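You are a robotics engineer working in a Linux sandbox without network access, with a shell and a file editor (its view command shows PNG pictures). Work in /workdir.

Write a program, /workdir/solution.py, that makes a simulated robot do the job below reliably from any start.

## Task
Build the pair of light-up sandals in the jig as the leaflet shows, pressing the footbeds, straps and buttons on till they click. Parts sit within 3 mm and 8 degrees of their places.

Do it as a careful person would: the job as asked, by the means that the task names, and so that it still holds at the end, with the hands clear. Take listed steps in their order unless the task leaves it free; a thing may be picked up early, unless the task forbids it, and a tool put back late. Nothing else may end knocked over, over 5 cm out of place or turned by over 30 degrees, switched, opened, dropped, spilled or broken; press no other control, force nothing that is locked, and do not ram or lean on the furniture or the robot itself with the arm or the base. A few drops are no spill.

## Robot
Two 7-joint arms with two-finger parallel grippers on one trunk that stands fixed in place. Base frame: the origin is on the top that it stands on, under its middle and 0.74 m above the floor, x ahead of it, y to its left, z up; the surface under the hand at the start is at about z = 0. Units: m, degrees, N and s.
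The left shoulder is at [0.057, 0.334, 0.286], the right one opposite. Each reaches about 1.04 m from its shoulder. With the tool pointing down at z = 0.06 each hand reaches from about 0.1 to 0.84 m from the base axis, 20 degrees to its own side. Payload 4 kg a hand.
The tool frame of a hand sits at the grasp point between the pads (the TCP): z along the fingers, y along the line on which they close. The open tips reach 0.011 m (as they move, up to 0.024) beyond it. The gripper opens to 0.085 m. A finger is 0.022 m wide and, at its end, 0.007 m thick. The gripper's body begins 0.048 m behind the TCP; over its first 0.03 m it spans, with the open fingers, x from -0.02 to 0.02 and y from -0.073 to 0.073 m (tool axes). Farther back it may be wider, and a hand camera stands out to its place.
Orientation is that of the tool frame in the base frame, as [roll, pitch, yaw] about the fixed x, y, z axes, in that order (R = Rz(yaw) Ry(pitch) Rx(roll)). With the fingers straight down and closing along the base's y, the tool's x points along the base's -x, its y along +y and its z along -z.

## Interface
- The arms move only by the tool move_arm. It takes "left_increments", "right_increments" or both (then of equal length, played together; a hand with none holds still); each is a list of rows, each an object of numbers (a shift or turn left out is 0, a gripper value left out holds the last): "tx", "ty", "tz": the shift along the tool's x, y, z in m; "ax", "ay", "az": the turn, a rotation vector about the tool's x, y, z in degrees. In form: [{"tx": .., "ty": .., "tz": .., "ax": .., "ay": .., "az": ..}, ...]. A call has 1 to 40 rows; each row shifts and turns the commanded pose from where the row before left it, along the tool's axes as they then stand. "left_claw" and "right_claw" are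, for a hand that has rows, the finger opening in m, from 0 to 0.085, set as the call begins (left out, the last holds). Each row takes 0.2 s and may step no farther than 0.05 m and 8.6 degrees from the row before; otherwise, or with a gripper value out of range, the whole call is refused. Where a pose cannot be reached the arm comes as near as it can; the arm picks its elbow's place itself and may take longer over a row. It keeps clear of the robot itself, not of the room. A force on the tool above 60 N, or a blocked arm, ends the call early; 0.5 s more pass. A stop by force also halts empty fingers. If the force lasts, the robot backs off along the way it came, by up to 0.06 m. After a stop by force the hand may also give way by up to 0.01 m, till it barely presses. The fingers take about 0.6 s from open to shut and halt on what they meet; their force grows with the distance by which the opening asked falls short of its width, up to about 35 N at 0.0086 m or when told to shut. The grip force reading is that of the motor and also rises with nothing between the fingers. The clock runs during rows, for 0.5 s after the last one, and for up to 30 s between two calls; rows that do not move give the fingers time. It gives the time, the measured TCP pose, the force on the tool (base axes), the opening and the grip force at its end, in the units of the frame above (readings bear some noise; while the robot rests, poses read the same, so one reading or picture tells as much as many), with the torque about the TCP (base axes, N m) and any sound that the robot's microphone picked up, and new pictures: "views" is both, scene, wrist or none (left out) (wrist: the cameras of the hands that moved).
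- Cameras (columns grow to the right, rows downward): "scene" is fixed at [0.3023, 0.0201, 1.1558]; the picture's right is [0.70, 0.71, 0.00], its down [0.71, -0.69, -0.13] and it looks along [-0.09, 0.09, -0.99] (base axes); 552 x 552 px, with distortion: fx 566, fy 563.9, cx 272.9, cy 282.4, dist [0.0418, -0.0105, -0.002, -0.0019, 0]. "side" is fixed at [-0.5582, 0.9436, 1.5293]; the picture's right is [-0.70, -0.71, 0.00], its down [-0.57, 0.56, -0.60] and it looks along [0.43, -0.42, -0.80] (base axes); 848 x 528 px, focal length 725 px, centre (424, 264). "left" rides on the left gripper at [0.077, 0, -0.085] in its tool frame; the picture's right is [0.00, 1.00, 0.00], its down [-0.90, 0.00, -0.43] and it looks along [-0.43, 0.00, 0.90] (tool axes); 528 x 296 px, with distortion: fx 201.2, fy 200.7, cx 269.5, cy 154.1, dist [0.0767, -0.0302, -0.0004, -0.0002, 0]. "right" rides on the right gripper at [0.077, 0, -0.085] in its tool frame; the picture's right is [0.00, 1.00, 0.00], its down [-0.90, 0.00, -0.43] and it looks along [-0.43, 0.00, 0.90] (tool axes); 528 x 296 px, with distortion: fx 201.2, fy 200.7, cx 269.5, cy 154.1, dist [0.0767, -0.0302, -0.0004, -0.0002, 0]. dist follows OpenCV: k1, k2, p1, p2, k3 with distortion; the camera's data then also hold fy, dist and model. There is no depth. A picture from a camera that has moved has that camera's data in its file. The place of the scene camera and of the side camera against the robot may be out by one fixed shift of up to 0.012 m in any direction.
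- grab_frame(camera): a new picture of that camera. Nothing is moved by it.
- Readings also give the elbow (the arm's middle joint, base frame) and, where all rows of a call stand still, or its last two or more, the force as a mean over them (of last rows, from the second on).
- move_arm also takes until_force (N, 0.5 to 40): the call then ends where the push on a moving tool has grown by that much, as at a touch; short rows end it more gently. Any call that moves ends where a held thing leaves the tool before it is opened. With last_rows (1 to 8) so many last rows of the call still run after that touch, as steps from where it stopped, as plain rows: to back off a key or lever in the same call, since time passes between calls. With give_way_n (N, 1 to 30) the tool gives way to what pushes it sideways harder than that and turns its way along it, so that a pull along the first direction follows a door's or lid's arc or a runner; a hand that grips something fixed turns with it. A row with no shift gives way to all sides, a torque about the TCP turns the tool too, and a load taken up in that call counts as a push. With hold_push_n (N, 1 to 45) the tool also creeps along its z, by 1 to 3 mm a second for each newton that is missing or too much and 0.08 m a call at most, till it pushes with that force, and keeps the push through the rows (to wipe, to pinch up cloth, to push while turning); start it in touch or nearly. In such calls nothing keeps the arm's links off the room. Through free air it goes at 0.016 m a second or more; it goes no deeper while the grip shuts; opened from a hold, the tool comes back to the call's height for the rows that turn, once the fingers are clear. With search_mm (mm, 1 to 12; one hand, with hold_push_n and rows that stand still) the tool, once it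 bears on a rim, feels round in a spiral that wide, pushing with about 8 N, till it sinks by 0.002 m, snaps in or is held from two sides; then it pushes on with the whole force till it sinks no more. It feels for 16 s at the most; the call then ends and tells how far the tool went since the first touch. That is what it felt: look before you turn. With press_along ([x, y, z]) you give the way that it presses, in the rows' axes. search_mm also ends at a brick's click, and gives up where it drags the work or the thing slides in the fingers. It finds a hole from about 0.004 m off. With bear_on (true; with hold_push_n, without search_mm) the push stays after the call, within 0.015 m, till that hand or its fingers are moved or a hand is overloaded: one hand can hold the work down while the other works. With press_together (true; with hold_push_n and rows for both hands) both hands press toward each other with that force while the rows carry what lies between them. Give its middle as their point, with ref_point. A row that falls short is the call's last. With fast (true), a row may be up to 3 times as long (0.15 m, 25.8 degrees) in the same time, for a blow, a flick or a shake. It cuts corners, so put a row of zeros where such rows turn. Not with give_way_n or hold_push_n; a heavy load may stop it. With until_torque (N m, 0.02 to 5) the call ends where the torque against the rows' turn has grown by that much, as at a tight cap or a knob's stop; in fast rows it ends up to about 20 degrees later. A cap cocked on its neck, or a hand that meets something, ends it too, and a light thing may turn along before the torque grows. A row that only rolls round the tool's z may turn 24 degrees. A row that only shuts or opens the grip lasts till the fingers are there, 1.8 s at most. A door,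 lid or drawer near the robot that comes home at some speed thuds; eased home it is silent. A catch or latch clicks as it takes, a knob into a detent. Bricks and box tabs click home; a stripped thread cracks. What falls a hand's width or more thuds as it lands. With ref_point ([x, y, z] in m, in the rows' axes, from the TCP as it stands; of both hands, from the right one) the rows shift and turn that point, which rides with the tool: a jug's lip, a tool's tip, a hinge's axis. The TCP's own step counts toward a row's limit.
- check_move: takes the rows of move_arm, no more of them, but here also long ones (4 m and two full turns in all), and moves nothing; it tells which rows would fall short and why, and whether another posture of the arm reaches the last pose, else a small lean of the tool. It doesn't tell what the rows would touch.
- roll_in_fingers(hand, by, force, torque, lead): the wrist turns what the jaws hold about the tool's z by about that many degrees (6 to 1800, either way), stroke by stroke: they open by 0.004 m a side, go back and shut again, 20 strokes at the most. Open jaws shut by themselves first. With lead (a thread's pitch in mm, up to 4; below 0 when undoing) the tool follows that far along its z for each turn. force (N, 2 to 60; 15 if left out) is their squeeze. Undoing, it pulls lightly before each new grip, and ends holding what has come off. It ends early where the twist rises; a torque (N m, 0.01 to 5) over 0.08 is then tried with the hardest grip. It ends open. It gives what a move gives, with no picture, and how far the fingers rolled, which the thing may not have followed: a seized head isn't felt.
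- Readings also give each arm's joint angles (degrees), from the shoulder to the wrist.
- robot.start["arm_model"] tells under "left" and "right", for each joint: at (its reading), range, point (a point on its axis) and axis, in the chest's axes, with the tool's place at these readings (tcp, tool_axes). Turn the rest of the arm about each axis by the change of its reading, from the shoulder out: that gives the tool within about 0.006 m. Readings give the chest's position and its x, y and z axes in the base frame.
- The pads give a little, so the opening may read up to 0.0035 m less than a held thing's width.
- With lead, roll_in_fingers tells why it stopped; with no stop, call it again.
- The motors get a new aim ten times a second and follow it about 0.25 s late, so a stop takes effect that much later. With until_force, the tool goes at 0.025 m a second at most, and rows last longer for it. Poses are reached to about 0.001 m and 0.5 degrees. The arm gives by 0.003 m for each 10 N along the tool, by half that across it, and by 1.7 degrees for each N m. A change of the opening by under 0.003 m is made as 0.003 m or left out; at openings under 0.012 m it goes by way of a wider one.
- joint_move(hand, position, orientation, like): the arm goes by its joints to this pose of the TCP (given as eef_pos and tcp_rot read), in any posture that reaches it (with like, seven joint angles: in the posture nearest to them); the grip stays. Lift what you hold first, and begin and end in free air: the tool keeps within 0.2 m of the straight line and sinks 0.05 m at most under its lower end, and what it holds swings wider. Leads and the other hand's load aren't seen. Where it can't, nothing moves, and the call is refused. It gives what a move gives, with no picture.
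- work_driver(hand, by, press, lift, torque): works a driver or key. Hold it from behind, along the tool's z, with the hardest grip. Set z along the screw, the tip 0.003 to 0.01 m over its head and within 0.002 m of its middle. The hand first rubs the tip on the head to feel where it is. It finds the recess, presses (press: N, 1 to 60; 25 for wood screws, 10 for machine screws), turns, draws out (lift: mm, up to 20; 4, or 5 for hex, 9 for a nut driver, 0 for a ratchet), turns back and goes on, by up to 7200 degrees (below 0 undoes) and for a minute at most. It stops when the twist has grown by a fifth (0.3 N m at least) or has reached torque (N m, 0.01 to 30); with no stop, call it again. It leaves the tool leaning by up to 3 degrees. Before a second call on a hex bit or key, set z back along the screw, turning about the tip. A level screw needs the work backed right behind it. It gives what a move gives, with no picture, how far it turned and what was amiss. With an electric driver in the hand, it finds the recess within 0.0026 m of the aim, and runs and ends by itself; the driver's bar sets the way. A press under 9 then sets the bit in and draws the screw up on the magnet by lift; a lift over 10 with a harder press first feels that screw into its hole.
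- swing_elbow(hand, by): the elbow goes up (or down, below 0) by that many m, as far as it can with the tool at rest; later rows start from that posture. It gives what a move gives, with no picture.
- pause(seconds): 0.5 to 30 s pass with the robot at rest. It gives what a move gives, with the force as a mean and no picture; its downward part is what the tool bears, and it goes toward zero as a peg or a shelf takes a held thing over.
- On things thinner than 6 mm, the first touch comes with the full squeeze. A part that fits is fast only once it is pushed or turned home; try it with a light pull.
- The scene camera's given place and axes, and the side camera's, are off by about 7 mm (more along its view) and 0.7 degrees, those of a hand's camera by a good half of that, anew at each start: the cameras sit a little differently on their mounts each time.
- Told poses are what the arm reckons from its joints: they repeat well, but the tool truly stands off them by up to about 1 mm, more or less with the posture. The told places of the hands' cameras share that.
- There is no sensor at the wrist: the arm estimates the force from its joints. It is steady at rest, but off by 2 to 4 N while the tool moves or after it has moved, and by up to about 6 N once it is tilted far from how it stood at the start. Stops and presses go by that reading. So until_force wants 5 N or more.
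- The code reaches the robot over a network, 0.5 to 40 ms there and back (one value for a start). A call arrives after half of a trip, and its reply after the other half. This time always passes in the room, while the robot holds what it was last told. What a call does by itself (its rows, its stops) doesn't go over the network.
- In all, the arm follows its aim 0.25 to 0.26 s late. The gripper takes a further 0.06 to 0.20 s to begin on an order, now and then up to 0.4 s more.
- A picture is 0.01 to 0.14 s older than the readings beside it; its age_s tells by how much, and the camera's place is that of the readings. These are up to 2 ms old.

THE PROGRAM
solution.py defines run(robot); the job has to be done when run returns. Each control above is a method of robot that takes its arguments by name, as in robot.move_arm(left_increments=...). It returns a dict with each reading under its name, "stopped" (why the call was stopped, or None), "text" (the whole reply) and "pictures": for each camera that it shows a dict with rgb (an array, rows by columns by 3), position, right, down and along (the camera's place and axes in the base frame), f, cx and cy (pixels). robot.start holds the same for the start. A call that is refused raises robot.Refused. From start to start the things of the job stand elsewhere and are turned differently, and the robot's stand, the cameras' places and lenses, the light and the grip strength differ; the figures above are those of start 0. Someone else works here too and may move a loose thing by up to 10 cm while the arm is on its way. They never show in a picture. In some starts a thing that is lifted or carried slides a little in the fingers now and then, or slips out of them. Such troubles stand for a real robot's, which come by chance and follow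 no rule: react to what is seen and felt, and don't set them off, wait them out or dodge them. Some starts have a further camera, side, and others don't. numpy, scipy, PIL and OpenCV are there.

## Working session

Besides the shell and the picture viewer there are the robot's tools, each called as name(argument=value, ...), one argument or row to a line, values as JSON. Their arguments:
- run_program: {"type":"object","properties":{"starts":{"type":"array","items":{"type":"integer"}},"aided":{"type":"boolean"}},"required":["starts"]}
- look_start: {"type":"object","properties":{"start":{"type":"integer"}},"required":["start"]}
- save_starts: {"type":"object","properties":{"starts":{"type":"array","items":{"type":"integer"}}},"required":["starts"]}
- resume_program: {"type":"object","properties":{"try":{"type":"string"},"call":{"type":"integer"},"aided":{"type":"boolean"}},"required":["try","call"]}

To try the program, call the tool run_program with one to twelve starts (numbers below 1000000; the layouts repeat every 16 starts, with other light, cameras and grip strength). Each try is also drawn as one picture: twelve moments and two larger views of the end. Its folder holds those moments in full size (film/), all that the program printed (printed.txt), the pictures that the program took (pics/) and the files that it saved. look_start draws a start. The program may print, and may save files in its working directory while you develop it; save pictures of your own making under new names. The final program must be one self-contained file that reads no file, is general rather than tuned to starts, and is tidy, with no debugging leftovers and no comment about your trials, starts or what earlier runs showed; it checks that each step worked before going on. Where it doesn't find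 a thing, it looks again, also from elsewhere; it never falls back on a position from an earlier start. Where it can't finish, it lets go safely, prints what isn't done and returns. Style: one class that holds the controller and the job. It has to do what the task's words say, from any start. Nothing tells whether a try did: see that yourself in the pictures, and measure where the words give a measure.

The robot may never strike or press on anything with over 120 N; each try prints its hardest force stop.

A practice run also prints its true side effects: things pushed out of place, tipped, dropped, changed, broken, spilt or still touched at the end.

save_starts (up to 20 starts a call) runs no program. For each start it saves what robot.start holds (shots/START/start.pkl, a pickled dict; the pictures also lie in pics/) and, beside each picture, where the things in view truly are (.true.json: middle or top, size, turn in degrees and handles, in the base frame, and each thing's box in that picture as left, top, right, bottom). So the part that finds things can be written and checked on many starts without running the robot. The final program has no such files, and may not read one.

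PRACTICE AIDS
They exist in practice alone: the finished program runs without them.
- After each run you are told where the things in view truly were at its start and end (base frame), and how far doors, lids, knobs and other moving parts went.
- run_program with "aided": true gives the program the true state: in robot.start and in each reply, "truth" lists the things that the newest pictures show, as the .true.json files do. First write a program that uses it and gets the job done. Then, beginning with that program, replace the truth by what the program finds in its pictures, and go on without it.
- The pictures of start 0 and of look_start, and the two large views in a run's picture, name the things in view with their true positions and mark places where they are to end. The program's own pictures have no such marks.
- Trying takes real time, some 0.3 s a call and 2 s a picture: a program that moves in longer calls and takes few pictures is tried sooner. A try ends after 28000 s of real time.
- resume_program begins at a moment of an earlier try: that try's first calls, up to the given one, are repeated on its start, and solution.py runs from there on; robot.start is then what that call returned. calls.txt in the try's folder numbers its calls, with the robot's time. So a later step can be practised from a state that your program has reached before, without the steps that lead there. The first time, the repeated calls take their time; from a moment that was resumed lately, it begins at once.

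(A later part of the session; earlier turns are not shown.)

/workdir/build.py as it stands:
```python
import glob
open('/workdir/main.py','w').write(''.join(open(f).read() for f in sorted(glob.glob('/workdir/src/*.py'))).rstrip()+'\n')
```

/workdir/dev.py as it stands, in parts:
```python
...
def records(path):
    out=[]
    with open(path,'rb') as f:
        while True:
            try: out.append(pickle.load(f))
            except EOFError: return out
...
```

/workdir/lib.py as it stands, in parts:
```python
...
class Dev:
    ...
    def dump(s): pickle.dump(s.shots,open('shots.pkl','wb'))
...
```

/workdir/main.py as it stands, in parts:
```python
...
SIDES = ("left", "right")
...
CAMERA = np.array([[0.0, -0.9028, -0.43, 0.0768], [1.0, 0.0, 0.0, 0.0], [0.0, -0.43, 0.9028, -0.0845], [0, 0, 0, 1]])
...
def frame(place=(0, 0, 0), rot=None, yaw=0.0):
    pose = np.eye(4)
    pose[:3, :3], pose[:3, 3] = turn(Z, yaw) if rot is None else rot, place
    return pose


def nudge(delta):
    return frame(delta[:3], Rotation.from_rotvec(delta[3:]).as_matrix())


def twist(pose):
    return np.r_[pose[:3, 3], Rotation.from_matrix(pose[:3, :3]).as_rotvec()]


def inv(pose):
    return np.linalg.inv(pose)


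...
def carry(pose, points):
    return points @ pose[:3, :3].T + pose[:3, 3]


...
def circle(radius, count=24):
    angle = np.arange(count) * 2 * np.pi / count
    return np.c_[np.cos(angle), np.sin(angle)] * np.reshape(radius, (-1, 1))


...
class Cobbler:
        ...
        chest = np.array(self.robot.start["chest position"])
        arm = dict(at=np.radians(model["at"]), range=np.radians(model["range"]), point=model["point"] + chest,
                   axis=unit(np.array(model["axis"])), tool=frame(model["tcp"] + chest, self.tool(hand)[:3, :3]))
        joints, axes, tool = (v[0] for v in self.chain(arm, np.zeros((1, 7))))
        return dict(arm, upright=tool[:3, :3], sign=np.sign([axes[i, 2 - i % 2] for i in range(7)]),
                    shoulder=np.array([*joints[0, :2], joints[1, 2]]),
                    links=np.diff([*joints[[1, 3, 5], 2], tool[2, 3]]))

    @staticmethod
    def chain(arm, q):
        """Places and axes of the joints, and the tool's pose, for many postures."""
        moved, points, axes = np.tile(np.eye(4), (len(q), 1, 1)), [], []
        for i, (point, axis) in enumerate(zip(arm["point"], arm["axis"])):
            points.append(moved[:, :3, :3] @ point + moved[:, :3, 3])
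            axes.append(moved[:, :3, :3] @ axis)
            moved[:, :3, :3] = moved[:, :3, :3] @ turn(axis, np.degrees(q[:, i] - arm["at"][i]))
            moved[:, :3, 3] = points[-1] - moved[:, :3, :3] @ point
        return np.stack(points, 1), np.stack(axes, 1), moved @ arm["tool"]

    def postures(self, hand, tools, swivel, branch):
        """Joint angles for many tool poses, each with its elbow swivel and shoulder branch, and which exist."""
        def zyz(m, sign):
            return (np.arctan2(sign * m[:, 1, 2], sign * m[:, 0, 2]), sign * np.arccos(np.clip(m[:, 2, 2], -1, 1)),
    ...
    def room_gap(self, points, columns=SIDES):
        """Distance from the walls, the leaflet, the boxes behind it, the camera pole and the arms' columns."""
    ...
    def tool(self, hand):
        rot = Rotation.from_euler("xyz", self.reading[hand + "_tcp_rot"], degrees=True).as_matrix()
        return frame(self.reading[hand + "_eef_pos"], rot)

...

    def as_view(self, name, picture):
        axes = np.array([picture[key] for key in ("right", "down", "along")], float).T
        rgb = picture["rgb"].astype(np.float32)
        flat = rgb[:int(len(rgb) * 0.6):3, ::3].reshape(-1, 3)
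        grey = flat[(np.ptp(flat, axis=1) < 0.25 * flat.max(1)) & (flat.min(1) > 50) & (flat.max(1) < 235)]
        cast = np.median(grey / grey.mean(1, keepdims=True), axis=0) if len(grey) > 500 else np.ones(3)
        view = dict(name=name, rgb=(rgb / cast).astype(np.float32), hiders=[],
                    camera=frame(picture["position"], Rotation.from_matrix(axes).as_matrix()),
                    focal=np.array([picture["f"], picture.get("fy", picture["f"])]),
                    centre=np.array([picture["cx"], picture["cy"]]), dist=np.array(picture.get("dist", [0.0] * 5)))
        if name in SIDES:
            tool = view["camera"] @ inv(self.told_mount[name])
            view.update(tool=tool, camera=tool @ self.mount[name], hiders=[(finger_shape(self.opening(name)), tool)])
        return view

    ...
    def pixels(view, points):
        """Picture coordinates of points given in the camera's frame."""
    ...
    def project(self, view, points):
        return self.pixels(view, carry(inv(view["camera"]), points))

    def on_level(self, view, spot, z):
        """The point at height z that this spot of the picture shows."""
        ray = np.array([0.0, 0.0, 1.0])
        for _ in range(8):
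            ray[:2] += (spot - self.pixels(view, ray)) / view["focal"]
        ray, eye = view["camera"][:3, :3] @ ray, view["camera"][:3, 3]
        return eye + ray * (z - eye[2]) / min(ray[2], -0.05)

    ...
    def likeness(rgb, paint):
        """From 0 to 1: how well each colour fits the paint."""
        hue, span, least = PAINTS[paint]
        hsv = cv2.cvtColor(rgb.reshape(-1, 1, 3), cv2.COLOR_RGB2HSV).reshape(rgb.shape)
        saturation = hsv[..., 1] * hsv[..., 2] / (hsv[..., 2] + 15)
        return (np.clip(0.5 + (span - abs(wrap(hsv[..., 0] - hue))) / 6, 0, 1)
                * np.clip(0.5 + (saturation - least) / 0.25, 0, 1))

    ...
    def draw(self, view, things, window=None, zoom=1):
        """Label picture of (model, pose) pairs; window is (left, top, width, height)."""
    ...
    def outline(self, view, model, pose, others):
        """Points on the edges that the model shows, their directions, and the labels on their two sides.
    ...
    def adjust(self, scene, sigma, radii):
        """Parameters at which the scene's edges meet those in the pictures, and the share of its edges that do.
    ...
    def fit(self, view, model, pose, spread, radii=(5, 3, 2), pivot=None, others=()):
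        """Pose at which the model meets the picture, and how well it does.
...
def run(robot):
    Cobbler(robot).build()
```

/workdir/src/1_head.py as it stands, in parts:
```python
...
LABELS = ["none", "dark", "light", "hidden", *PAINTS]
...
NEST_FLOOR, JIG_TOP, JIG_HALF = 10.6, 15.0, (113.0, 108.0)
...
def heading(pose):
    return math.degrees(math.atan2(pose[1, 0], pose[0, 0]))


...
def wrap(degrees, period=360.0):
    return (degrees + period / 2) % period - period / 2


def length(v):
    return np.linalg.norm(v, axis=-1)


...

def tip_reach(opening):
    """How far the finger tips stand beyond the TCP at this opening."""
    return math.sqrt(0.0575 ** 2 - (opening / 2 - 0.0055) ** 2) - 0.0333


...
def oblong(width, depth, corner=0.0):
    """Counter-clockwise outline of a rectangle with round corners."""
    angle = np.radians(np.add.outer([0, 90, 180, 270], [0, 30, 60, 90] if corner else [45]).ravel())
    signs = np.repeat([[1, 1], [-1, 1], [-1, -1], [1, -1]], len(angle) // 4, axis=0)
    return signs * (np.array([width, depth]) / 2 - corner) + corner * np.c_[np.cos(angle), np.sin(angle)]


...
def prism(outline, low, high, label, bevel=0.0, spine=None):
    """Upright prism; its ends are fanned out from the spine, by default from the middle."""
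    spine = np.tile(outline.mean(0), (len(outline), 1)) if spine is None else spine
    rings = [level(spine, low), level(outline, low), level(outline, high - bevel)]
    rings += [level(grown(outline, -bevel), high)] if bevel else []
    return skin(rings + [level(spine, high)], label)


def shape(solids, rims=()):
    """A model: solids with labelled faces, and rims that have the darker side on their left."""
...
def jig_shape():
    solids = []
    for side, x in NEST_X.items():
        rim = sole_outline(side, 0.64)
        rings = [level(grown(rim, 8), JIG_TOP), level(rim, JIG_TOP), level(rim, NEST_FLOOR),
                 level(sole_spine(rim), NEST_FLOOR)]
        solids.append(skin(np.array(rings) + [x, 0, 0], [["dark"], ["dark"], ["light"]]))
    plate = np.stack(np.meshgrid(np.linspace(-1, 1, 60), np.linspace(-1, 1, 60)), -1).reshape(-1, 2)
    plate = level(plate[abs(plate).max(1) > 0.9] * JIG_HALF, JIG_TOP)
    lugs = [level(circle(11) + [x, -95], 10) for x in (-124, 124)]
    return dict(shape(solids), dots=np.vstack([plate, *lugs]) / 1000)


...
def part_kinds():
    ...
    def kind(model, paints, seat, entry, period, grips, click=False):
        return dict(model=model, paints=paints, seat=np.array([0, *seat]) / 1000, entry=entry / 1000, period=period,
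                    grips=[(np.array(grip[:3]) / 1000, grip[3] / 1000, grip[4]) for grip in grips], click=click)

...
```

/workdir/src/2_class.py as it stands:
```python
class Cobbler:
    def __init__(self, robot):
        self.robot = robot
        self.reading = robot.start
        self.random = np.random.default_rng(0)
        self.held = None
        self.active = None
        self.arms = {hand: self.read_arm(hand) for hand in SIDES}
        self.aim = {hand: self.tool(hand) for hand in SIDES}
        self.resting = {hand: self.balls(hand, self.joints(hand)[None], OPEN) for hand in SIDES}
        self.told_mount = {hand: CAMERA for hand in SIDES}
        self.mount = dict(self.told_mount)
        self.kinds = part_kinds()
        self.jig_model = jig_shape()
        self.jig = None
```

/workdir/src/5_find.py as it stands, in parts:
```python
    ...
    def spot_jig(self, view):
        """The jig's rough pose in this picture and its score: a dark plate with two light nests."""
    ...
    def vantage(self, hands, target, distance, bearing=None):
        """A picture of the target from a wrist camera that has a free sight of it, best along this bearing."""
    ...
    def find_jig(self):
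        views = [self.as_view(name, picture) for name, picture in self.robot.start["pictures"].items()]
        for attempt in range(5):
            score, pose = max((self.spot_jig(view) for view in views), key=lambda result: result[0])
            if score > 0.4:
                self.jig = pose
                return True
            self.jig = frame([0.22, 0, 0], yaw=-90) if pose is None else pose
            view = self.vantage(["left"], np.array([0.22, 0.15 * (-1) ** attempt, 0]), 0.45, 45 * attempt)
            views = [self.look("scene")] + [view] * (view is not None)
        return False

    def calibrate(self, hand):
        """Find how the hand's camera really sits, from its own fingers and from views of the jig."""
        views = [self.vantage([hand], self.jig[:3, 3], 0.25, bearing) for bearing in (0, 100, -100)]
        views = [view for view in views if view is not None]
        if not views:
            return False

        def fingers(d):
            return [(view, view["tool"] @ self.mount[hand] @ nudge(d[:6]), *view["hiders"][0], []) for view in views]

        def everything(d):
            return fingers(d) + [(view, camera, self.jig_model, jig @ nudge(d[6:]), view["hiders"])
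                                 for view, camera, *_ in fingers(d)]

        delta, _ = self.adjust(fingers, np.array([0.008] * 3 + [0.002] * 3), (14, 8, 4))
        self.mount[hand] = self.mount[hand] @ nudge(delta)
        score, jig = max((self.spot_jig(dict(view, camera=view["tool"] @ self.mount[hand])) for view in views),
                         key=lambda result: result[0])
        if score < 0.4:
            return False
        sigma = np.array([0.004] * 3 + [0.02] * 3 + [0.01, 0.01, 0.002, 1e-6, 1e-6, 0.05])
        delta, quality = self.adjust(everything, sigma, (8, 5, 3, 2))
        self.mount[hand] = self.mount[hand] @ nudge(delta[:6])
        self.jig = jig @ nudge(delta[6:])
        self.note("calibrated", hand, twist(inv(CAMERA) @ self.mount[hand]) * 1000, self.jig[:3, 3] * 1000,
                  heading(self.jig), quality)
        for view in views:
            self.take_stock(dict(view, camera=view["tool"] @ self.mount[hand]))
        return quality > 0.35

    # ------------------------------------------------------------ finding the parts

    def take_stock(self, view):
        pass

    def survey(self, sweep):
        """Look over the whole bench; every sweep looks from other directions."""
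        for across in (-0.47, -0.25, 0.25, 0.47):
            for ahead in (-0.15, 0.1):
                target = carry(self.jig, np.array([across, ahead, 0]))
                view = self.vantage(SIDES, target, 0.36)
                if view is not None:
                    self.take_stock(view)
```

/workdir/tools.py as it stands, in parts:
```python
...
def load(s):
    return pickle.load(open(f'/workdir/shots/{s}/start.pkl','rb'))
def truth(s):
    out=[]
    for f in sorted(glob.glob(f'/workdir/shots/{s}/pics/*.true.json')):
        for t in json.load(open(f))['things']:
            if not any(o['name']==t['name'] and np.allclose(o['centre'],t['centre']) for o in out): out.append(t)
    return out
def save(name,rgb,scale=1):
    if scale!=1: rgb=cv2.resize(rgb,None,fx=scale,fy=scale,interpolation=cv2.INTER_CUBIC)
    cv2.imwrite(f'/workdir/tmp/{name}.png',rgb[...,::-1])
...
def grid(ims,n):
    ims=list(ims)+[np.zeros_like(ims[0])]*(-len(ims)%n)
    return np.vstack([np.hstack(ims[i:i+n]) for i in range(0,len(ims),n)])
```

run_program(
  starts=[4],
)

```text
start 4: the program ran to its end; ended at 68 s after 66 calls; force stops 0; side effects: none; picture: runs/008_start4/film.png
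truly, at the start (base frame, m): left outsole middle [0.277, 0.146, 0.009], turned -105.0 degrees; light module middle [0.233, 0.487, 0.004], turned -132.0 degrees; arch shank middle [0.166, 0.462, 0.004], turned -95.0 degrees; ball cushion middle [0.412, 0.001, 0.004], turned -57.0 degrees; right outsole middle [0.241, -0.221, 0.009], turned -95.0 degrees; arch shank middle [0.221, -0.426, 0.004], turned -102.0 degrees; ball cushion middle [0.345, -0.54, 0.004], turned 91.0 degrees; left footbed middle [0.296, -0.331, 0.005], turned -93.0 degrees; toe strap middle [0.24, 0.349, 0.025], turned -49.0 degrees; flower button middle [0.475, 0.289, 0.005], turned 29.0 degrees; instep strap middle [0.079, 0.248, 0.03], turned 173.0 degrees; round button middle [0.418, 0.263, 0.005], turned -20.0 degrees; heel strap middle [0.346, 0.454, 0.023], turned 127.0 degrees; right footbed middle [0.251, 0.258, 0.005], turned -90.0 degrees; toe strap middle [0.44, -0.464, 0.025], turned -35.0 degrees; flower button middle [0.418, -0.114, 0.005], turned -41.0 degrees
truly, at the end (base frame, m): left outsole middle [0.277, 0.146, 0.009], turned -105.0 degrees; light module middle [0.233, 0.487, 0.004], turned -132.0 degrees; arch shank middle [0.166, 0.462, 0.004], turned -95.0 degrees; ball cushion middle [0.412, 0.001, 0.004], turned -57.0 degrees; right outsole middle [0.241, -0.221, 0.009], turned -95.0 degrees; arch shank middle [0.221, -0.426, 0.004], turned -102.0 degrees; ball cushion middle [0.345, -0.54, 0.004], turned 91.0 degrees; left footbed middle [0.296, -0.331, 0.005], turned -93.0 degrees; toe strap middle [0.24, 0.349, 0.025], turned -49.0 degrees; flower button middle [0.475, 0.289, 0.005], turned 29.0 degrees; instep strap middle [0.079, 0.248, 0.03], turned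 173.0 degrees; round button middle [0.418, 0.263, 0.005], turned -20.0 degrees; heel strap middle [0.346, 0.454, 0.023], turned 127.0 degrees; right footbed middle [0.251, 0.258, 0.005], turned -90.0 degrees; toe strap middle [0.44, -0.464, 0.025], turned -35.0 degrees; flower button middle [0.418, -0.114, 0.005], turned -41.0 degrees
[23 s] calibrated left [ 0.66  0.18 -4.8  11.49  8.57  0.25] [275.9  -30.44  -0.37] -89.96686560925205 0.8779141104294479
```

```bash
cd /workdir && cat runs/008_start4/out.txt
```

```text
aim [0. 0. 0.] reading [-0.26 -0.16 -0.33] camera [-0.28 -0.14 -0.08] seen [-0.16 -0.75 -0.73] 0.85
aim [0. 0. 0.] reading [-0.26 -0.16 -0.43] camera [-0.29 -0.14 -0.09] seen [-0.21 -0.7  -0.83] 0.88
aim [0.3 0.  0. ] reading [-0.56 -0.16 -0.43] camera [-0.59 -0.14 -0.09] seen [-0.5  -0.71 -0.81] 0.87
aim [0.6 0.  0. ] reading [ 0.04  0.14 -0.13] camera [ 0.12 -0.23 -0.08] seen [ 0.23 -0.41 -0.8 ] 0.87
aim [0.9 0.  0. ] reading [-0.26  0.14 -0.13] camera [-0.17 -0.23 -0.08] seen [-0.09 -0.39 -0.85] 0.87
aim [1.2 0.  0. ] reading [-0.56  0.14 -0.13] camera [-0.47 -0.24 -0.08] seen [-0.4  -0.4  -0.83] 0.86
aim [1.5 0.  0. ] reading [-0.86  0.14 -0.13] camera [-0.77 -0.23 -0.08] seen [-0.7  -0.41 -0.83] 0.87
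aim [1.8 0.  0. ] reading [ 0.04 -0.36 -0.43] camera [ 0.21 -1.03 -0.29] seen [ 0.29 -0.98 -0.91] 0.88
aim [1.8 0.3 0. ] reading [ 0.04  0.44 -0.23] camera [-0.18 -0.13 -0.28] seen [ 0.01 -0.38 -0.87] 0.85
aim [1.8 0.6 0. ] reading [-0.06  0.14 -0.33] camera [-0.19 -0.42 -0.29] seen [-0.06 -0.67 -0.92] 0.89
aim [1.8 0.9 0. ] reading [-0.06 -0.16 -0.33] camera [-0.19 -0.72 -0.29] seen [-0.07 -0.94 -0.94] 0.88
aim [1.8 1.2 0. ] reading [-0.06 -0.46 -0.33] camera [-0.19 -1.02 -0.29] seen [-0.06 -1.26 -0.92] 0.87
aim [1.8 1.5 0. ] reading [-0.46  0.14 -0.33] camera [-0.6  -0.53 -0.1 ] seen [-0.31 -0.68 -0.89] 0.86
aim [1.8 1.8 0. ] reading [-0.46 -0.16 -0.43] camera [-0.6  -0.82 -0.2 ] seen [-0.35 -0.95 -0.96] 0.87
aim [ 1.8  1.8 -1. ] reading [-0.46 -0.46 -0.53] camera [-0.71 -0.5  -0.41] seen [-0.41 -0.93 -1.07] 0.88
aim [ 1.8  1.8 -2. ] reading [-0.46 -0.26 -0.53] camera [-0.6  -0.44 -0.3 ] seen [-0.31 -0.98 -1.07] 0.88
aim [ 1.8  1.8 -3. ] reading [-0.46 -0.26  0.67] camera [-0.59 -0.46  0.81] seen [-0.29 -1.    0.  ] 0.84
aim [ 1.8  1.8 -4. ] reading [-0.46 -0.26  0.57] camera [-0.4  -0.82  0.7 ] seen [-0.35 -0.93  0.03] 0.86
aim [ 1.8  1.8 -5. ] reading [-0.46 -0.36  0.47] camera [-0.6  -0.72  0.6 ] seen [-0.39 -0.9  -0.05] 0.87
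aim [ 1.8  1.8 -6. ] reading [-0.36 -0.26  0.47] camera [-0.39 -0.69  0.51] seen [-0.37 -0.89 -0.08] 0.88
aim [ 1.8  1.8 -7. ] reading [-0.36 -0.06  0.57] camera [-0.72 -0.61  0.29] seen [-0.44 -0.87 -0.17] 0.87
aim [ 1.8  1.8 -8. ] reading [-0.46 -0.06  0.67] camera [-0.6  -0.62  0.4 ] seen [-0.43 -0.85 -0.21] 0.86
aim [ 1.5  1.5 -8. ] reading [-0.16  0.14  0.77] camera [-0.3  -0.33  0.4 ] seen [-0.05 -0.61 -0.16] 0.87
aim [ 1.2  1.2 -8. ] reading [0.14 0.44 0.77] camera [ 0.   -0.03  0.4 ] seen [ 0.25 -0.32 -0.17] 0.86
aim [ 0.9  0.9 -8. ] reading [0.44 0.74 0.77] camera [0.3  0.27 0.4 ] seen [ 0.54 -0.01 -0.21] 0.86
aim [ 0.6  0.6 -8. ] reading [ 0.04 -0.16  0.47] camera [-0.1  -0.67  0.5 ] seen [ 0.14 -0.97 -0.27] 0.85
aim [ 0.3  0.3 -8. ] reading [0.34 0.14 0.57] camera [ 0.3  -0.38  0.6 ] seen [ 0.45 -0.68 -0.18] 0.87
aim [ 0.  0. -8.] reading [-0.46 -0.16  0.37] camera [-0.32 -0.53  0.39] seen [-0.28 -0.72 -0.26] 0.84
```

View /workdir/tmp/a.png

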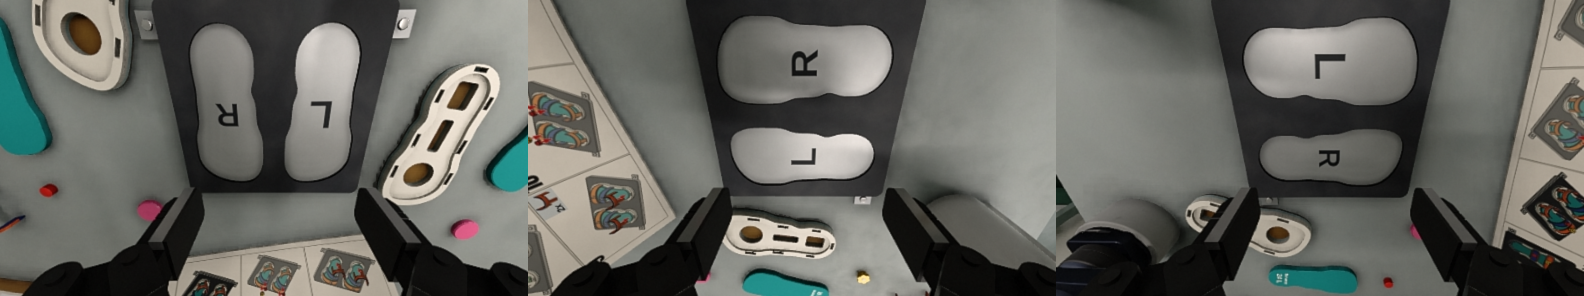

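```bash
cd /workdir && python3 - <<'EOF'
import re
p='src/4_vision.py'; s=open(p).read()
s=s.replace('''            tool = view["camera"] @ inv(self.told_mount[name])
''','''            tool = self.tool(name)
''')
s=s.replace('''    def as_view(self, name, picture):
        axes = np.array([picture[key] for key in ("right", "down", "along")], float).T
''','''    @staticmethod
    def told_camera(picture):
        axes = np.array([picture[key] for key in ("right", "down", "along")], float).T
        return frame(picture["position"], Rotation.from_matrix(axes).as_matrix())

    def as_view(self, name, picture):
''')
s=s.replace('''hiders=[],
                    camera=frame(picture["position"], Rotation.from_matrix(axes).as_matrix()),
''','''hiders=[], camera=self.told_camera(picture),
''')
open(p,'w').write(s)
p='src/2_class.py'; s=open(p).read()
s=s.replace('''        self.told_mount = {hand: CAMERA for hand in SIDES}
        self.mount = dict(self.told_mount)
''','''        self.mount = {hand: inv(self.aim[hand]) @ self.told_camera(robot.start["pictures"][hand]) for hand in SIDES}
''')
open(p,'w').write(s)
EOF
python3 build.py; cat >> dev.py <<'EOF'
import types, cv2
def views(path,mounts=None):
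    """Cobbler and {call number: view} of a recorded run."""
    import main
    L=records(path); c=main.Cobbler(types.SimpleNamespace(start=L[0][2])); V={}
    if mounts: c.mount.update(mounts)
    for i,(n,kw,out) in enumerate(L):
        if isinstance(out,str): continue
        if 'left_eef_pos' in out: c.reading=out
        if n=='grab_frame': V[i]=c.as_view(kw['camera'],out['pictures'][kw['camera']])
    return c,V,L
def overlay(c,v,things,centre=None,half=(264,148),scale=2,others=(),cam=None,colors=[(0,255,0),(255,0,255),(255,255,0),(0,255,255)]):
    from main import inv,carry
    cam=v['camera'] if cam is None else cam
    ctr=np.array([264,148.]) if centre is None else c.pixels(v,carry(inv(cam),np.array(centre,float))); half=np.broadcast_to(half,2)
    M=np.array([[scale,0,(half[0]-ctr[0])*scale],[0,scale,(half[1]-ctr[1])*scale]])
    im=cv2.warpAffine(v['rgb'],M,(int(2*half[0]*scale),int(2*half[1]*scale)),flags=cv2.INTER_CUBIC).clip(0,255).astype(np.uint8)
    for k,(m,P) in enumerate(things):
        p=c.outline(v,m,inv(cam)@P,[(a,inv(cam)@b) for a,b in others if a is not m])[0]; at=c.pixels(v,carry(inv(cam)@P,p))
        for a in at@M[:,:2].T+M[:,2]: cv2.circle(im,tuple(np.round(a*16).astype(int).tolist()),12,colors[k%len(colors)],-1,cv2.LINE_AA,4)
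    return im
EOF
cat > t2.py <<'EOF'
import dev, tools
from main import *
c,V,L=dev.views('runs/007_start15/log.pkl'); hand='right'
views=[V[i] for i in (16,18,20)]
for off in [np.zeros(3),*(np.eye(3)*.007),*(-np.eye(3)*.007)]:
    M=c.mount[hand]@frame(off)
    fingers=lambda d:[(view, view["tool"] @ M @ nudge(d[:6]), *view["hiders"][0], []) for view in views]
    d,q=c.adjust(fingers, np.array([0.008] * 3 + [0.002] * 3), (14, 8, 4,2))
    print(twist(inv(c.mount[hand])@M@nudge(d))*1e3,q)
v=views[1]
tools.save('a',np.vstack([dev.overlay(c,v,v['hiders']),dev.overlay(c,v,v['hiders'],cam=v['tool']@M@nudge(d))]))
EOF
python3 t2.py
```

```text
[-4.72  2.9   4.27  1.46 -0.72 -0.04] 0.7725118483412322
[ 7.31 -5.12 -7.18  0.35 -2.97 -5.35] 0.22807017543859648
[-4.73  2.91  4.26  1.6  -0.69 -0.17] 0.7862838915470495
[-4.72  2.87  4.28  1.26 -0.87 -0.21] 0.7871674491392802
[-4.75  2.9   4.26  1.55 -0.55 -0.18] 0.7900641025641025
[-2.9  -0.03 -1.06  0.64 -1.74 -7.65] 0.4223300970873786
[-2.73  0.7  -2.84 -1.09  0.92 -0.95] 0.47875816993464054
```

```bash
cd /workdir && python3 - <<'EOF'
p='src/5_find.py'; s=open(p).read()
a=s.index('    def calibrate(self, hand):'); b=s.index('    # ------------------------------------------------------------ finding the parts')
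s=s[:a]+'''    def learn_mount(self, hand, views):
        """How the hand's camera really sits and where the jig is, from the fingers and the jig in these views."""
        def fingers(mount):
            return [(view, view["tool"] @ mount, *view["hiders"][0], []) for view in views]

        def everything(mount, jig):
            return fingers(mount) + [(view, view["tool"] @ mount, self.jig_model, jig, view["hiders"]) for view in views]

        results = []
        for shift in 0.005 * np.vstack([np.zeros(3), np.eye(3), -np.eye(3), 2 * Z, -2 * Z]):
            guess = self.mount[hand] @ frame(shift)
            delta, quality = self.adjust(lambda d: fingers(guess @ nudge(d)), np.repeat([0.008, 0.002], 3), (12, 6, 3, 2))
            results.append((quality, guess @ nudge(delta)))
        mount, results = best_of(results)[1], []
        sigma = np.array([0.003] * 3 + [0.015] * 3 + [0.01, 0.01, 0.002, 1e-6, 1e-6, 0.1])
        for view in views:
            jig = self.spot_jig(dict(view, camera=view["tool"] @ mount))[1]
            jig = self.jig if jig is None else jig
            delta, quality = self.adjust(lambda d: everything(mount @ nudge(d[:6]), jig @ nudge(d[6:])), sigma,
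                                         (8, 8, 5, 3, 2))
            results.append((quality, mount @ nudge(delta[:6]), jig @ nudge(delta[6:])))
        return best_of(results)

    def calibrate(self, hand):
        views = []
        for bearings in ((0, 100, -100), (50, -50, 180)):
            views += filter(None, [self.vantage([hand], self.jig[:3, 3], 0.25, bearing) for bearing in bearings])
            quality, mount, jig = self.learn_mount(hand, views) if views else (0, None, None)
            if quality > (0.75 if len(views) < 4 else 0.5):
                self.mount[hand], self.jig = mount, jig
                for view in views:
                    self.take_stock(dict(view, camera=view["tool"] @ mount))
                return True
        return False

'''+s[b:]
s=s.replace('max((self.spot_jig(view) for view in views), key=lambda result: result[0])','best_of([self.spot_jig(view) for view in views])')
open(p,'w').write(s)
p='src/1_head.py'; s=open(p).read()
s=s.replace('''def tip_reach(''','''def best_of(results):
    return max(results, key=lambda result: result[0])


def tip_reach(''')
open(p,'w').write(s)
EOF
python3 build.py; cat > t2.py <<'EOF'
import dev, tools, time, pickle
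from main import *
out={}
for s in (0,2,3,4,6,9,13,15):
    c,V,L=dev.views(f'runs/007_start{s}/log.pkl'); c.find_jig(); ks=sorted(V); M={}
    for hand,k in (('left',ks[:3]),('right',ks[3:6])):
        t=time.time(); q,m,j=c.learn_mount(hand,[V[i] for i in k]); M[hand]=m; c.jig=j
        print(s,hand,round(q,2),twist(inv(CAMERA)@m)*1e3,j[:3,3]*1e3,round(heading(j),2),round(time.time()-t,1),[round(heading(c.spot_jig(V[i])[1])) for i in k])
    out[s]=(M,j)
pickle.dump(out,open('tmp/cal007.pkl','wb'))
EOF
python3 t2.py
```

```text
0 left 0.93 [-6.11  0.05 -1.32  3.41  8.38 -3.94] [275.23 169.89  -0.32] -90.1 1.7 [-90, -90, -90]
0 right 0.91 [ 0.64  0.81 -2.75  3.44  0.29  2.15] [275.51 169.51   0.79] -89.9 1.8 [-90, -90, -90]
2 left 0.87 [ 1.65  2.53 -4.58  5.16 13.49 -4.17] [275.6   70.13  -0.1 ] -89.94 1.7 [-90, -90, -90]
2 right 0.91 [-3.83  2.43 -4.2   0.65  2.21  6.17] [275.69  70.44   0.66] -90.0 1.6 [-90, -90, -90]
3 left 0.92 [-1.47 -1.54 -4.91 -4.22  4.53 -1.17] [226.19 -79.99  -0.07] -90.01 1.8 [-90, -90, -87]
3 right 0.92 [ -0.37  -2.11 -11.53  -2.49  -3.14  -9.49] [225.41 -80.32  -0.2 ] -90.0 1.8 [-90, -90, -93]
4 left 0.88 [ 0.63  0.18 -4.81 10.76  8.7  -0.12] [275.88 -29.74  -0.38] -89.89 1.8 [-90, -87, -90]
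4 right 0.91 [-3.25 -1.75  0.83  0.07 -1.5   6.26] [276.29 -30.74  -0.03] -89.88 1.9 [-90, -90, -90]
6 left 0.91 [-2.74  1.04 -2.01  2.94  7.65  2.4 ] [ 275.36 -130.67   -0.02] -89.86 1.8 [-90, -90, -90]
6 right 0.86 [-3.48  1.3   4.09 -1.09  4.91  5.57] [ 275.83 -130.03    0.19] -89.92 1.5 [-90, -90, -90]
9 left 0.9 [-0.96  1.54  7.35  3.77  8.7   2.59] [ 226.08 -180.56    0.01] -90.0 1.8 [-90, -90, -90]
9 right 0.91 [ 0.48  0.85 -7.99 -2.96  1.94  3.82] [ 225.33 -180.42   -0.12] -90.05 2.0 [-90, -87, -90]
13 left 0.93 [-1.88  1.08  1.83 -0.95 -0.49 -3.91] [276.17 -30.11  -0.01] -89.92 1.7 [-90, -90, -90]
13 right 0.84 [-0.62  2.44 -7.89 -3.16  5.82  4.89] [275.75 -29.53  -0.27] -90.11 1.8 [-90, -87, -90]
15 left 0.93 [-1.11 -0.73 12.14 -2.07  6.43  0.15] [275.76 169.64  -0.1 ] -90.08 1.6 [-90, -90, -90]
15 right 0.92 [-4.77  3.18  4.28  0.98 -3.47  0.56] [275.73 169.41  -0.79] -90.0 1.7 [-90, -90, -90]
```

```bash
cd /workdir && python3 - <<'EOF'
p='src/5_find.py'; s=open(p).read()
a=s.index('    def take_stock(self, view):'); b=s.index('    def survey(self, sweep):')
s=s[:a]+'''    def darkness(self, view, covered):
        """From 0 to 1: how much darker than the bench around it each grey spot is."""
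        grey, plain = view["rgb"].max(2), np.ptp(view["rgb"], axis=2) < 0.2 * view["rgb"].max(2) + 10
        bench = np.float32(plain & ~covered & (grey > 0.6 * np.median(grey[~covered])))
        around = cv2.blur(grey * bench, (61, 61)) / (cv2.blur(bench, (61, 61)) + 1e-3)
        return np.clip(0.5 + 5 * (0.6 - grey / (around + 1)), 0, 1) * (plain & ~covered)

    def patches(self, view, kind, shown, covered):
        """Masks of the patches in `shown` that lie whole on the bench and are of this kind's size."""
        mask = cv2.morphologyEx(np.uint8(shown > 0.5), cv2.MORPH_CLOSE, np.ones((3, 3)))
        count, ids, stats, middles = cv2.connectedComponentsWithStats(mask)
        edge = np.pad(covered[1:-1, 1:-1], 1, constant_values=True)
        dots, eye, groups = kind["model"]["dots"], view["camera"][:3, 3], []
        for i in sorted(range(1, count), key=lambda i: -stats[i, 4]):
            place = self.on_level(view, middles[i], dots[:, 2].mean())
            across, ahead, _ = carry(inv(self.jig), place)
            if stats[i, 4] < 6 or abs(across) > 0.61 or not -0.35 < ahead < 0.33 or length(place - eye) > 0.6:
                continue
            near = [members for first, members in groups if length(first - place) < kind["scatter"]]
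            near[0].append(i) if near else groups.append((place, [i]))
        for place, members in groups:
            patch = np.isin(ids, members)
            sight = place + np.linspace(0, 1, 20)[:, None] * (eye - place)
            if not (patch & edge).any() and self.room_gap(sight).min() > -0.015:
                yield patch

    def lay_over(self, view, kind, pose, seen, window, centred=True):
        """The pose, shifted onto the paint in the window if `centred`, and how well the two then overlap."""
        model, zoom = kind["model"].get("patch", kind["model"]), 2 if max(window[2:]) > 60 else 4
        labels = self.draw(view, [(model, pose)], window, zoom)
        drawn = np.dstack([cv2.blur(cv2.resize(np.float32(labels == LABELS.index(paint)), window[2:],
                                               interpolation=cv2.INTER_AREA), (3, 3)) for paint in kind["paints"]])
        if drawn.sum() < 1:
            return 0.0, pose
        if centred:
            ours, theirs = (middle_of(image.sum(2)) + window[:2] for image in (drawn, seen))
            drawn = cv2.warpAffine(drawn, np.c_[np.eye(2), theirs - ours], window[2:]).reshape(seen.shape)
            z = carry(pose, model["dots"])[:, 2].mean()
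            pose = frame(self.on_level(view, theirs, z) - self.on_level(view, ours, z)) @ pose
        return np.minimum(drawn, seen).sum() / np.maximum(drawn, seen).sum(), pose

    def recognise(self, view, kinds, paint, patch):
        """The part that explains a patch of paint best, or None."""
        left, top, width, height = cv2.boundingRect(np.uint8(patch))
        pad = max(width, height) // 3 + 4
        window = (left - pad, top - pad, width + 2 * pad, height + 2 * pad)
        seen = paint * cv2.dilate(np.uint8(patch), np.ones((3, 3)))[..., None]
        seen = cv2.blur(cv2.warpAffine(seen, np.c_[np.eye(2), -np.array(window[:2])], window[2:]), (3, 3))
        seen = seen.reshape(*window[:1:-1], -1)
        guesses = []
        for kind in kinds:
            dots = kind["model"].get("patch", kind["model"])["dots"]
            place = self.on_level(view, middle_of(np.float32(patch)), dots[:, 2].mean()) * [1, 1, 0]
            size = length(np.ptp(self.project(view, place + dots), axis=0))
            if 0.5 < math.hypot(width, height) / size < 1.6:
                for yaw in range(0, kind["period"], 12) if kind["period"] > 30 else [0]:
                    pose = frame(place, yaw=yaw) @ frame(-dots.mean(0) * [1, 1, 0])
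                    guesses.append((*self.lay_over(view, kind, pose, seen, window), kind))
        results = []
        for overlap, pose, kind in sorted(guesses, key=lambda guess: -guess[0])[:2 * len(kinds)]:
            if overlap > 0.25:
                spread = (5, 5, 0, 0, 0, 15 * (kind["period"] > 30))
                pose, quality = self.fit(view, kind["model"], pose, spread, (5, 4, 3, 2))
                overlap = self.lay_over(view, kind, pose, seen, window, centred=False)[0]
                results.append(((overlap + quality) / 2, kind, pose))
        if not results or best_of(results)[0] < 0.3:
            return None
        score, kind, pose = best_of(results)
        return dict(kind=kind, pose=pose, score=score, distance=length(pose[:3, 3] - view["camera"][:3, 3]))

    def detect(self, view):
        """The loose parts that this picture shows whole."""
        def silhouette(things, grow):
            return cv2.dilate(np.uint8(self.draw(view, things) > 0), np.ones((grow, grow))) > 0

        covered, parts = silhouette(view["hiders"], 7), []
        for paints in sorted({kind["paints"] for kind in self.kinds.values()}, key=lambda p: p == ("dark",)):
            kinds = [kind for kind in self.kinds.values() if kind["paints"] == paints]
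            if paints == ("dark",):
                things = [(part["kind"]["model"], part["pose"]) for part in parts + self.loose if part["kind"] not in kinds]
                paint = self.darkness(view, covered | silhouette([(self.jig_model["plate"], self.jig), *things], 3))[..., None]
            else:
                paint = np.dstack([self.likeness(view["rgb"], name) for name in paints])
            for patch in self.patches(view, kinds[0], paint.sum(2), covered):
                parts += filter(None, [self.recognise(view, kinds, np.float32(paint), patch)])
        return parts

    def take_stock(self, view):
        pass

'''+s[b:]
open(p,'w').write(s)
p='src/1_head.py'; s=open(p).read()
s=s.replace('''def tip_reach(''','''def middle_of(image):
    moments = cv2.moments(image)
    return np.array([moments["m10"], moments["m01"]]) / moments["m00"]


def tip_reach(''')
s=s.replace('''dots=np.vstack([plate, *lugs]) / 1000)''','''dots=np.vstack([plate, *lugs]) / 1000,
                plate=shape([prism(oblong(*np.multiply(JIG_HALF, 2), 6), 0, JIG_TOP, "dark")]))''')
s=s.replace('''grip[4]) for grip in grips], click=click)''','''grip[4]) for grip in grips], click=click,
                    scatter={"brown": 0.11, "orange": 0.025}.get(paints[0], 0.008))''')
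open(p,'w').write(s)
p='src/2_class.py'; s=open(p).read()
s=s.replace('''        self.jig = None
''','''        self.jig = None
        self.loose = []
''')
open(p,'w').write(s)
EOF
sed -i 's/if part\["kind"\] not in kinds\]/if part["kind"]["paints"] != paints]/' src/5_find.py
python3 build.py; cat > t3.py <<'EOF'
import dev, tools, time, pickle, sys
from main import *
cal=pickle.load(open('tmp/cal007.pkl','rb'))
for s in map(int,sys.argv[1:]):
    c,V,L=dev.views(f'runs/007_start{s}/log.pkl',cal[s][0]); c.jig=cal[s][1]; T=tools.truth(s); groups=[]; t=time.time()
    for i,v in V.items():
        if v['name'] not in SIDES: continue
        for p in c.detect(v):
            p['view']=i
            g=[g for g in groups if length(g[0]['pose'][:2,3]-p['pose'][:2,3])<0.025 and g[0]['kind']['paints']==p['kind']['paints']]
            g[0].append(p) if g else groups.append([p])
    print('== start',s,round((time.time()-t)/len(V),2),'s/view')
    for g in sorted(groups,key=lambda g:g[0]['kind']['name']):
        t=[t for t in T if length(np.array(t['centre'][:2])-g[0]['pose'][:2,3])<0.02]
        def d(p):
            if t: 
                e=length(np.array(t[0]['centre'][:2])-p['pose'][:2,3])*1e3; a=wrap(heading(p['pose'])-t[0]['yaw'],p['kind']['period'])*(p['kind']['period']>30)
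                bad=e>4 or abs(a)>8 or p['kind']['name']!=t[0]['name']
                return f"{p['score']:.2f}"+(f"[v{p['view']} {p['kind']['name'][:6]} {e:.0f}mm {a:.0f}d]" if bad else '')
            return f"{p['score']:.2f}"+('' if p['kind'] is g[0]['kind'] else f"[v{p['view']} {p['kind']['name'][:6]}]")
        print(t[0]['name'] if t else '?? '+g[0]['kind']['name']+str((g[0]['pose'][:2,3]*1e3).round())+f" v{g[0]['view']}",' '.join(d(p) for p in g))
        for x in t: x['hit']=1
    print('MISSED',[(t['name'],t['centre']) for t in T if 'hit' not in t])
EOF
python3 t3.py 0 2
```

```text
== start 0 0.96 s/view
left outsole 0.43[v7 arch s 17mm -0d] 0.50[v9 arch s 21mm -1d] 0.43[v15 arch s 18mm -0d] 0.53[v17 arch s 23mm -0d]
?? arch shank[ 82. 287.] v9 0.68 0.58
?? arch shank[257. 370.] v9 0.37 0.36
?? arch shank[151. 372.] v9 0.42
?? arch shank[36. 17.] v11 0.45 0.40
right outsole 0.67[v11 arch s 15mm 1d] 0.72[v19 arch s 16mm 1d]
?? arch shank[383.  -6.] v11 0.36 0.35
?? arch shank[274.  17.] v19 0.53
arch shank 0.93 0.98 0.94
?? arch shank[253. 330.] v25 0.32
?? arch shank[605. 603.] v25 0.45
?? arch shank[387. 210.] v29 0.38
?? arch shank[ -28. -186.] v32 0.49
arch shank 0.95 0.92 0.81
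ball cushion 0.95
ball cushion 0.92 0.74
flower button 0.81 0.74 0.85[v23 flower 2mm -17d] 0.95
?? flower button[ 233. -329.] v34 0.86 0.94 0.88
heel strap 0.60
?? heel strap[ 431. -178.] v34 0.63 0.71
instep strap 0.66 0.83 0.77 0.58 0.77 0.69 0.63 0.47 0.50
?? instep strap[ -25. -197.] v32 0.68 0.65
left footbed 0.92 0.80[v19 left f 5mm -1d] 0.86
left outsole 0.77 0.84 0.81
light module 0.43 0.64 0.60
light module 0.65
right footbed 0.81 0.73
right outsole 0.79 0.73 0.81 0.86
round button 0.80 0.90 0.88 0.66 0.78 0.69 0.76 0.76 0.67
?? round button[155. -34.] v32 0.65 0.52
toe strap 0.56 0.47
toe strap 0.61
MISSED []
== start 2 0.68 s/view
left outsole 0.46[v6 arch s 16mm 0d] 0.56[v8 arch s 20mm 1d] 0.48[v14 arch s 17mm 0d] 0.52[v16 arch s 19mm 14d] 0.60[v27 arch s 12mm 7d] 0.67[v29 arch s 23mm 0d]
toe strap 0.48[v6 arch s 17mm 49d] 0.43[v22 arch s 10mm -77d] 0.50[v29 arch s 9mm 90d]
?? arch shank[465. -39.] v6 0.38
?? arch shank[392. 322.] v6 0.38 0.53
?? arch shank[259. 262.] v8 0.31 0.32 0.43
?? arch shank[ 188. -129.] v10 0.35 0.39
toe strap 0.58[v14 arch s 12mm 79d]
?? arch shank[49. -4.] v16 0.44
arch shank 0.79 0.91 0.68 0.84
?? arch shank[159. 232.] v27 0.42 0.41
?? arch shank[109. -86.] v27 0.49
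?? arch shank[488. 185.] v29 0.32
arch shank 0.77 0.81 0.80 0.77
?? arch shank[ 264. -452.] v37 0.47
ball cushion 0.92 0.61[v27 ball c 5mm -0d]
ball cushion 0.78 0.56[v34 ball c 9mm -0d] 0.72
flower button 0.81 0.68[v8 flower 1mm -8d] 0.86 0.91
?? flower button[395. -79.] v29 0.77 0.80
instep strap 0.54 0.51 0.35
?? instep strap[ 309. -339.] v34 0.33 0.48
right footbed 0.73[v22 left f 3mm 1d] 0.75[v29 left f 3mm 1d]
left footbed 0.84 0.71[v34 left f 4mm -0d]
right outsole 0.73
?? round button[396. 344.] v6 0.35 0.41 0.40
round button 0.57 0.60 0.55
?? round button[ 443. -398.] v34 0.56 0.62
?? round button[ 236. -509.] v40 0.36
toe strap 0.59 0.54
toe strap 0.52 0.69
MISSED [('light module', [0.016, 0.403, 0.004]), ('light module', [-0.004, -0.133, 0.004]), ('heel strap', [0.366, 0.507, 0.023])]
```

```bash
cd /workdir && cat > t4.py <<'EOF'
import dev, tools, time, pickle, sys
from main import *
cal=pickle.load(open('tmp/cal007.pkl','rb'))
s=int(sys.argv[1])
c,V,L=dev.views(f'runs/007_start{s}/log.pkl',cal[s][0]); c.jig=cal[s][1]
ims=[]
for i in map(int,sys.argv[2:]):
    v=V[i]; P=c.detect(v)
    im=dev.overlay(c,v,[(p['kind']['model'],p['pose']) for p in P],scale=1.5,colors=[(255,255,255)])
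    for p in P: cv2.putText(im,f"{p['kind']['name'][:7]} {p['score']:.2f}",tuple((c.project(v,p['pose'][:3,3])*1.5+[10,0]).astype(int).tolist()),0,0.4,(255,255,0))
    ims.append(im)
tools.save('a',tools.grid(ims,2))
EOF
python3 t4.py 2 22 25 27 29 32 34
```

```text
(no output)
```

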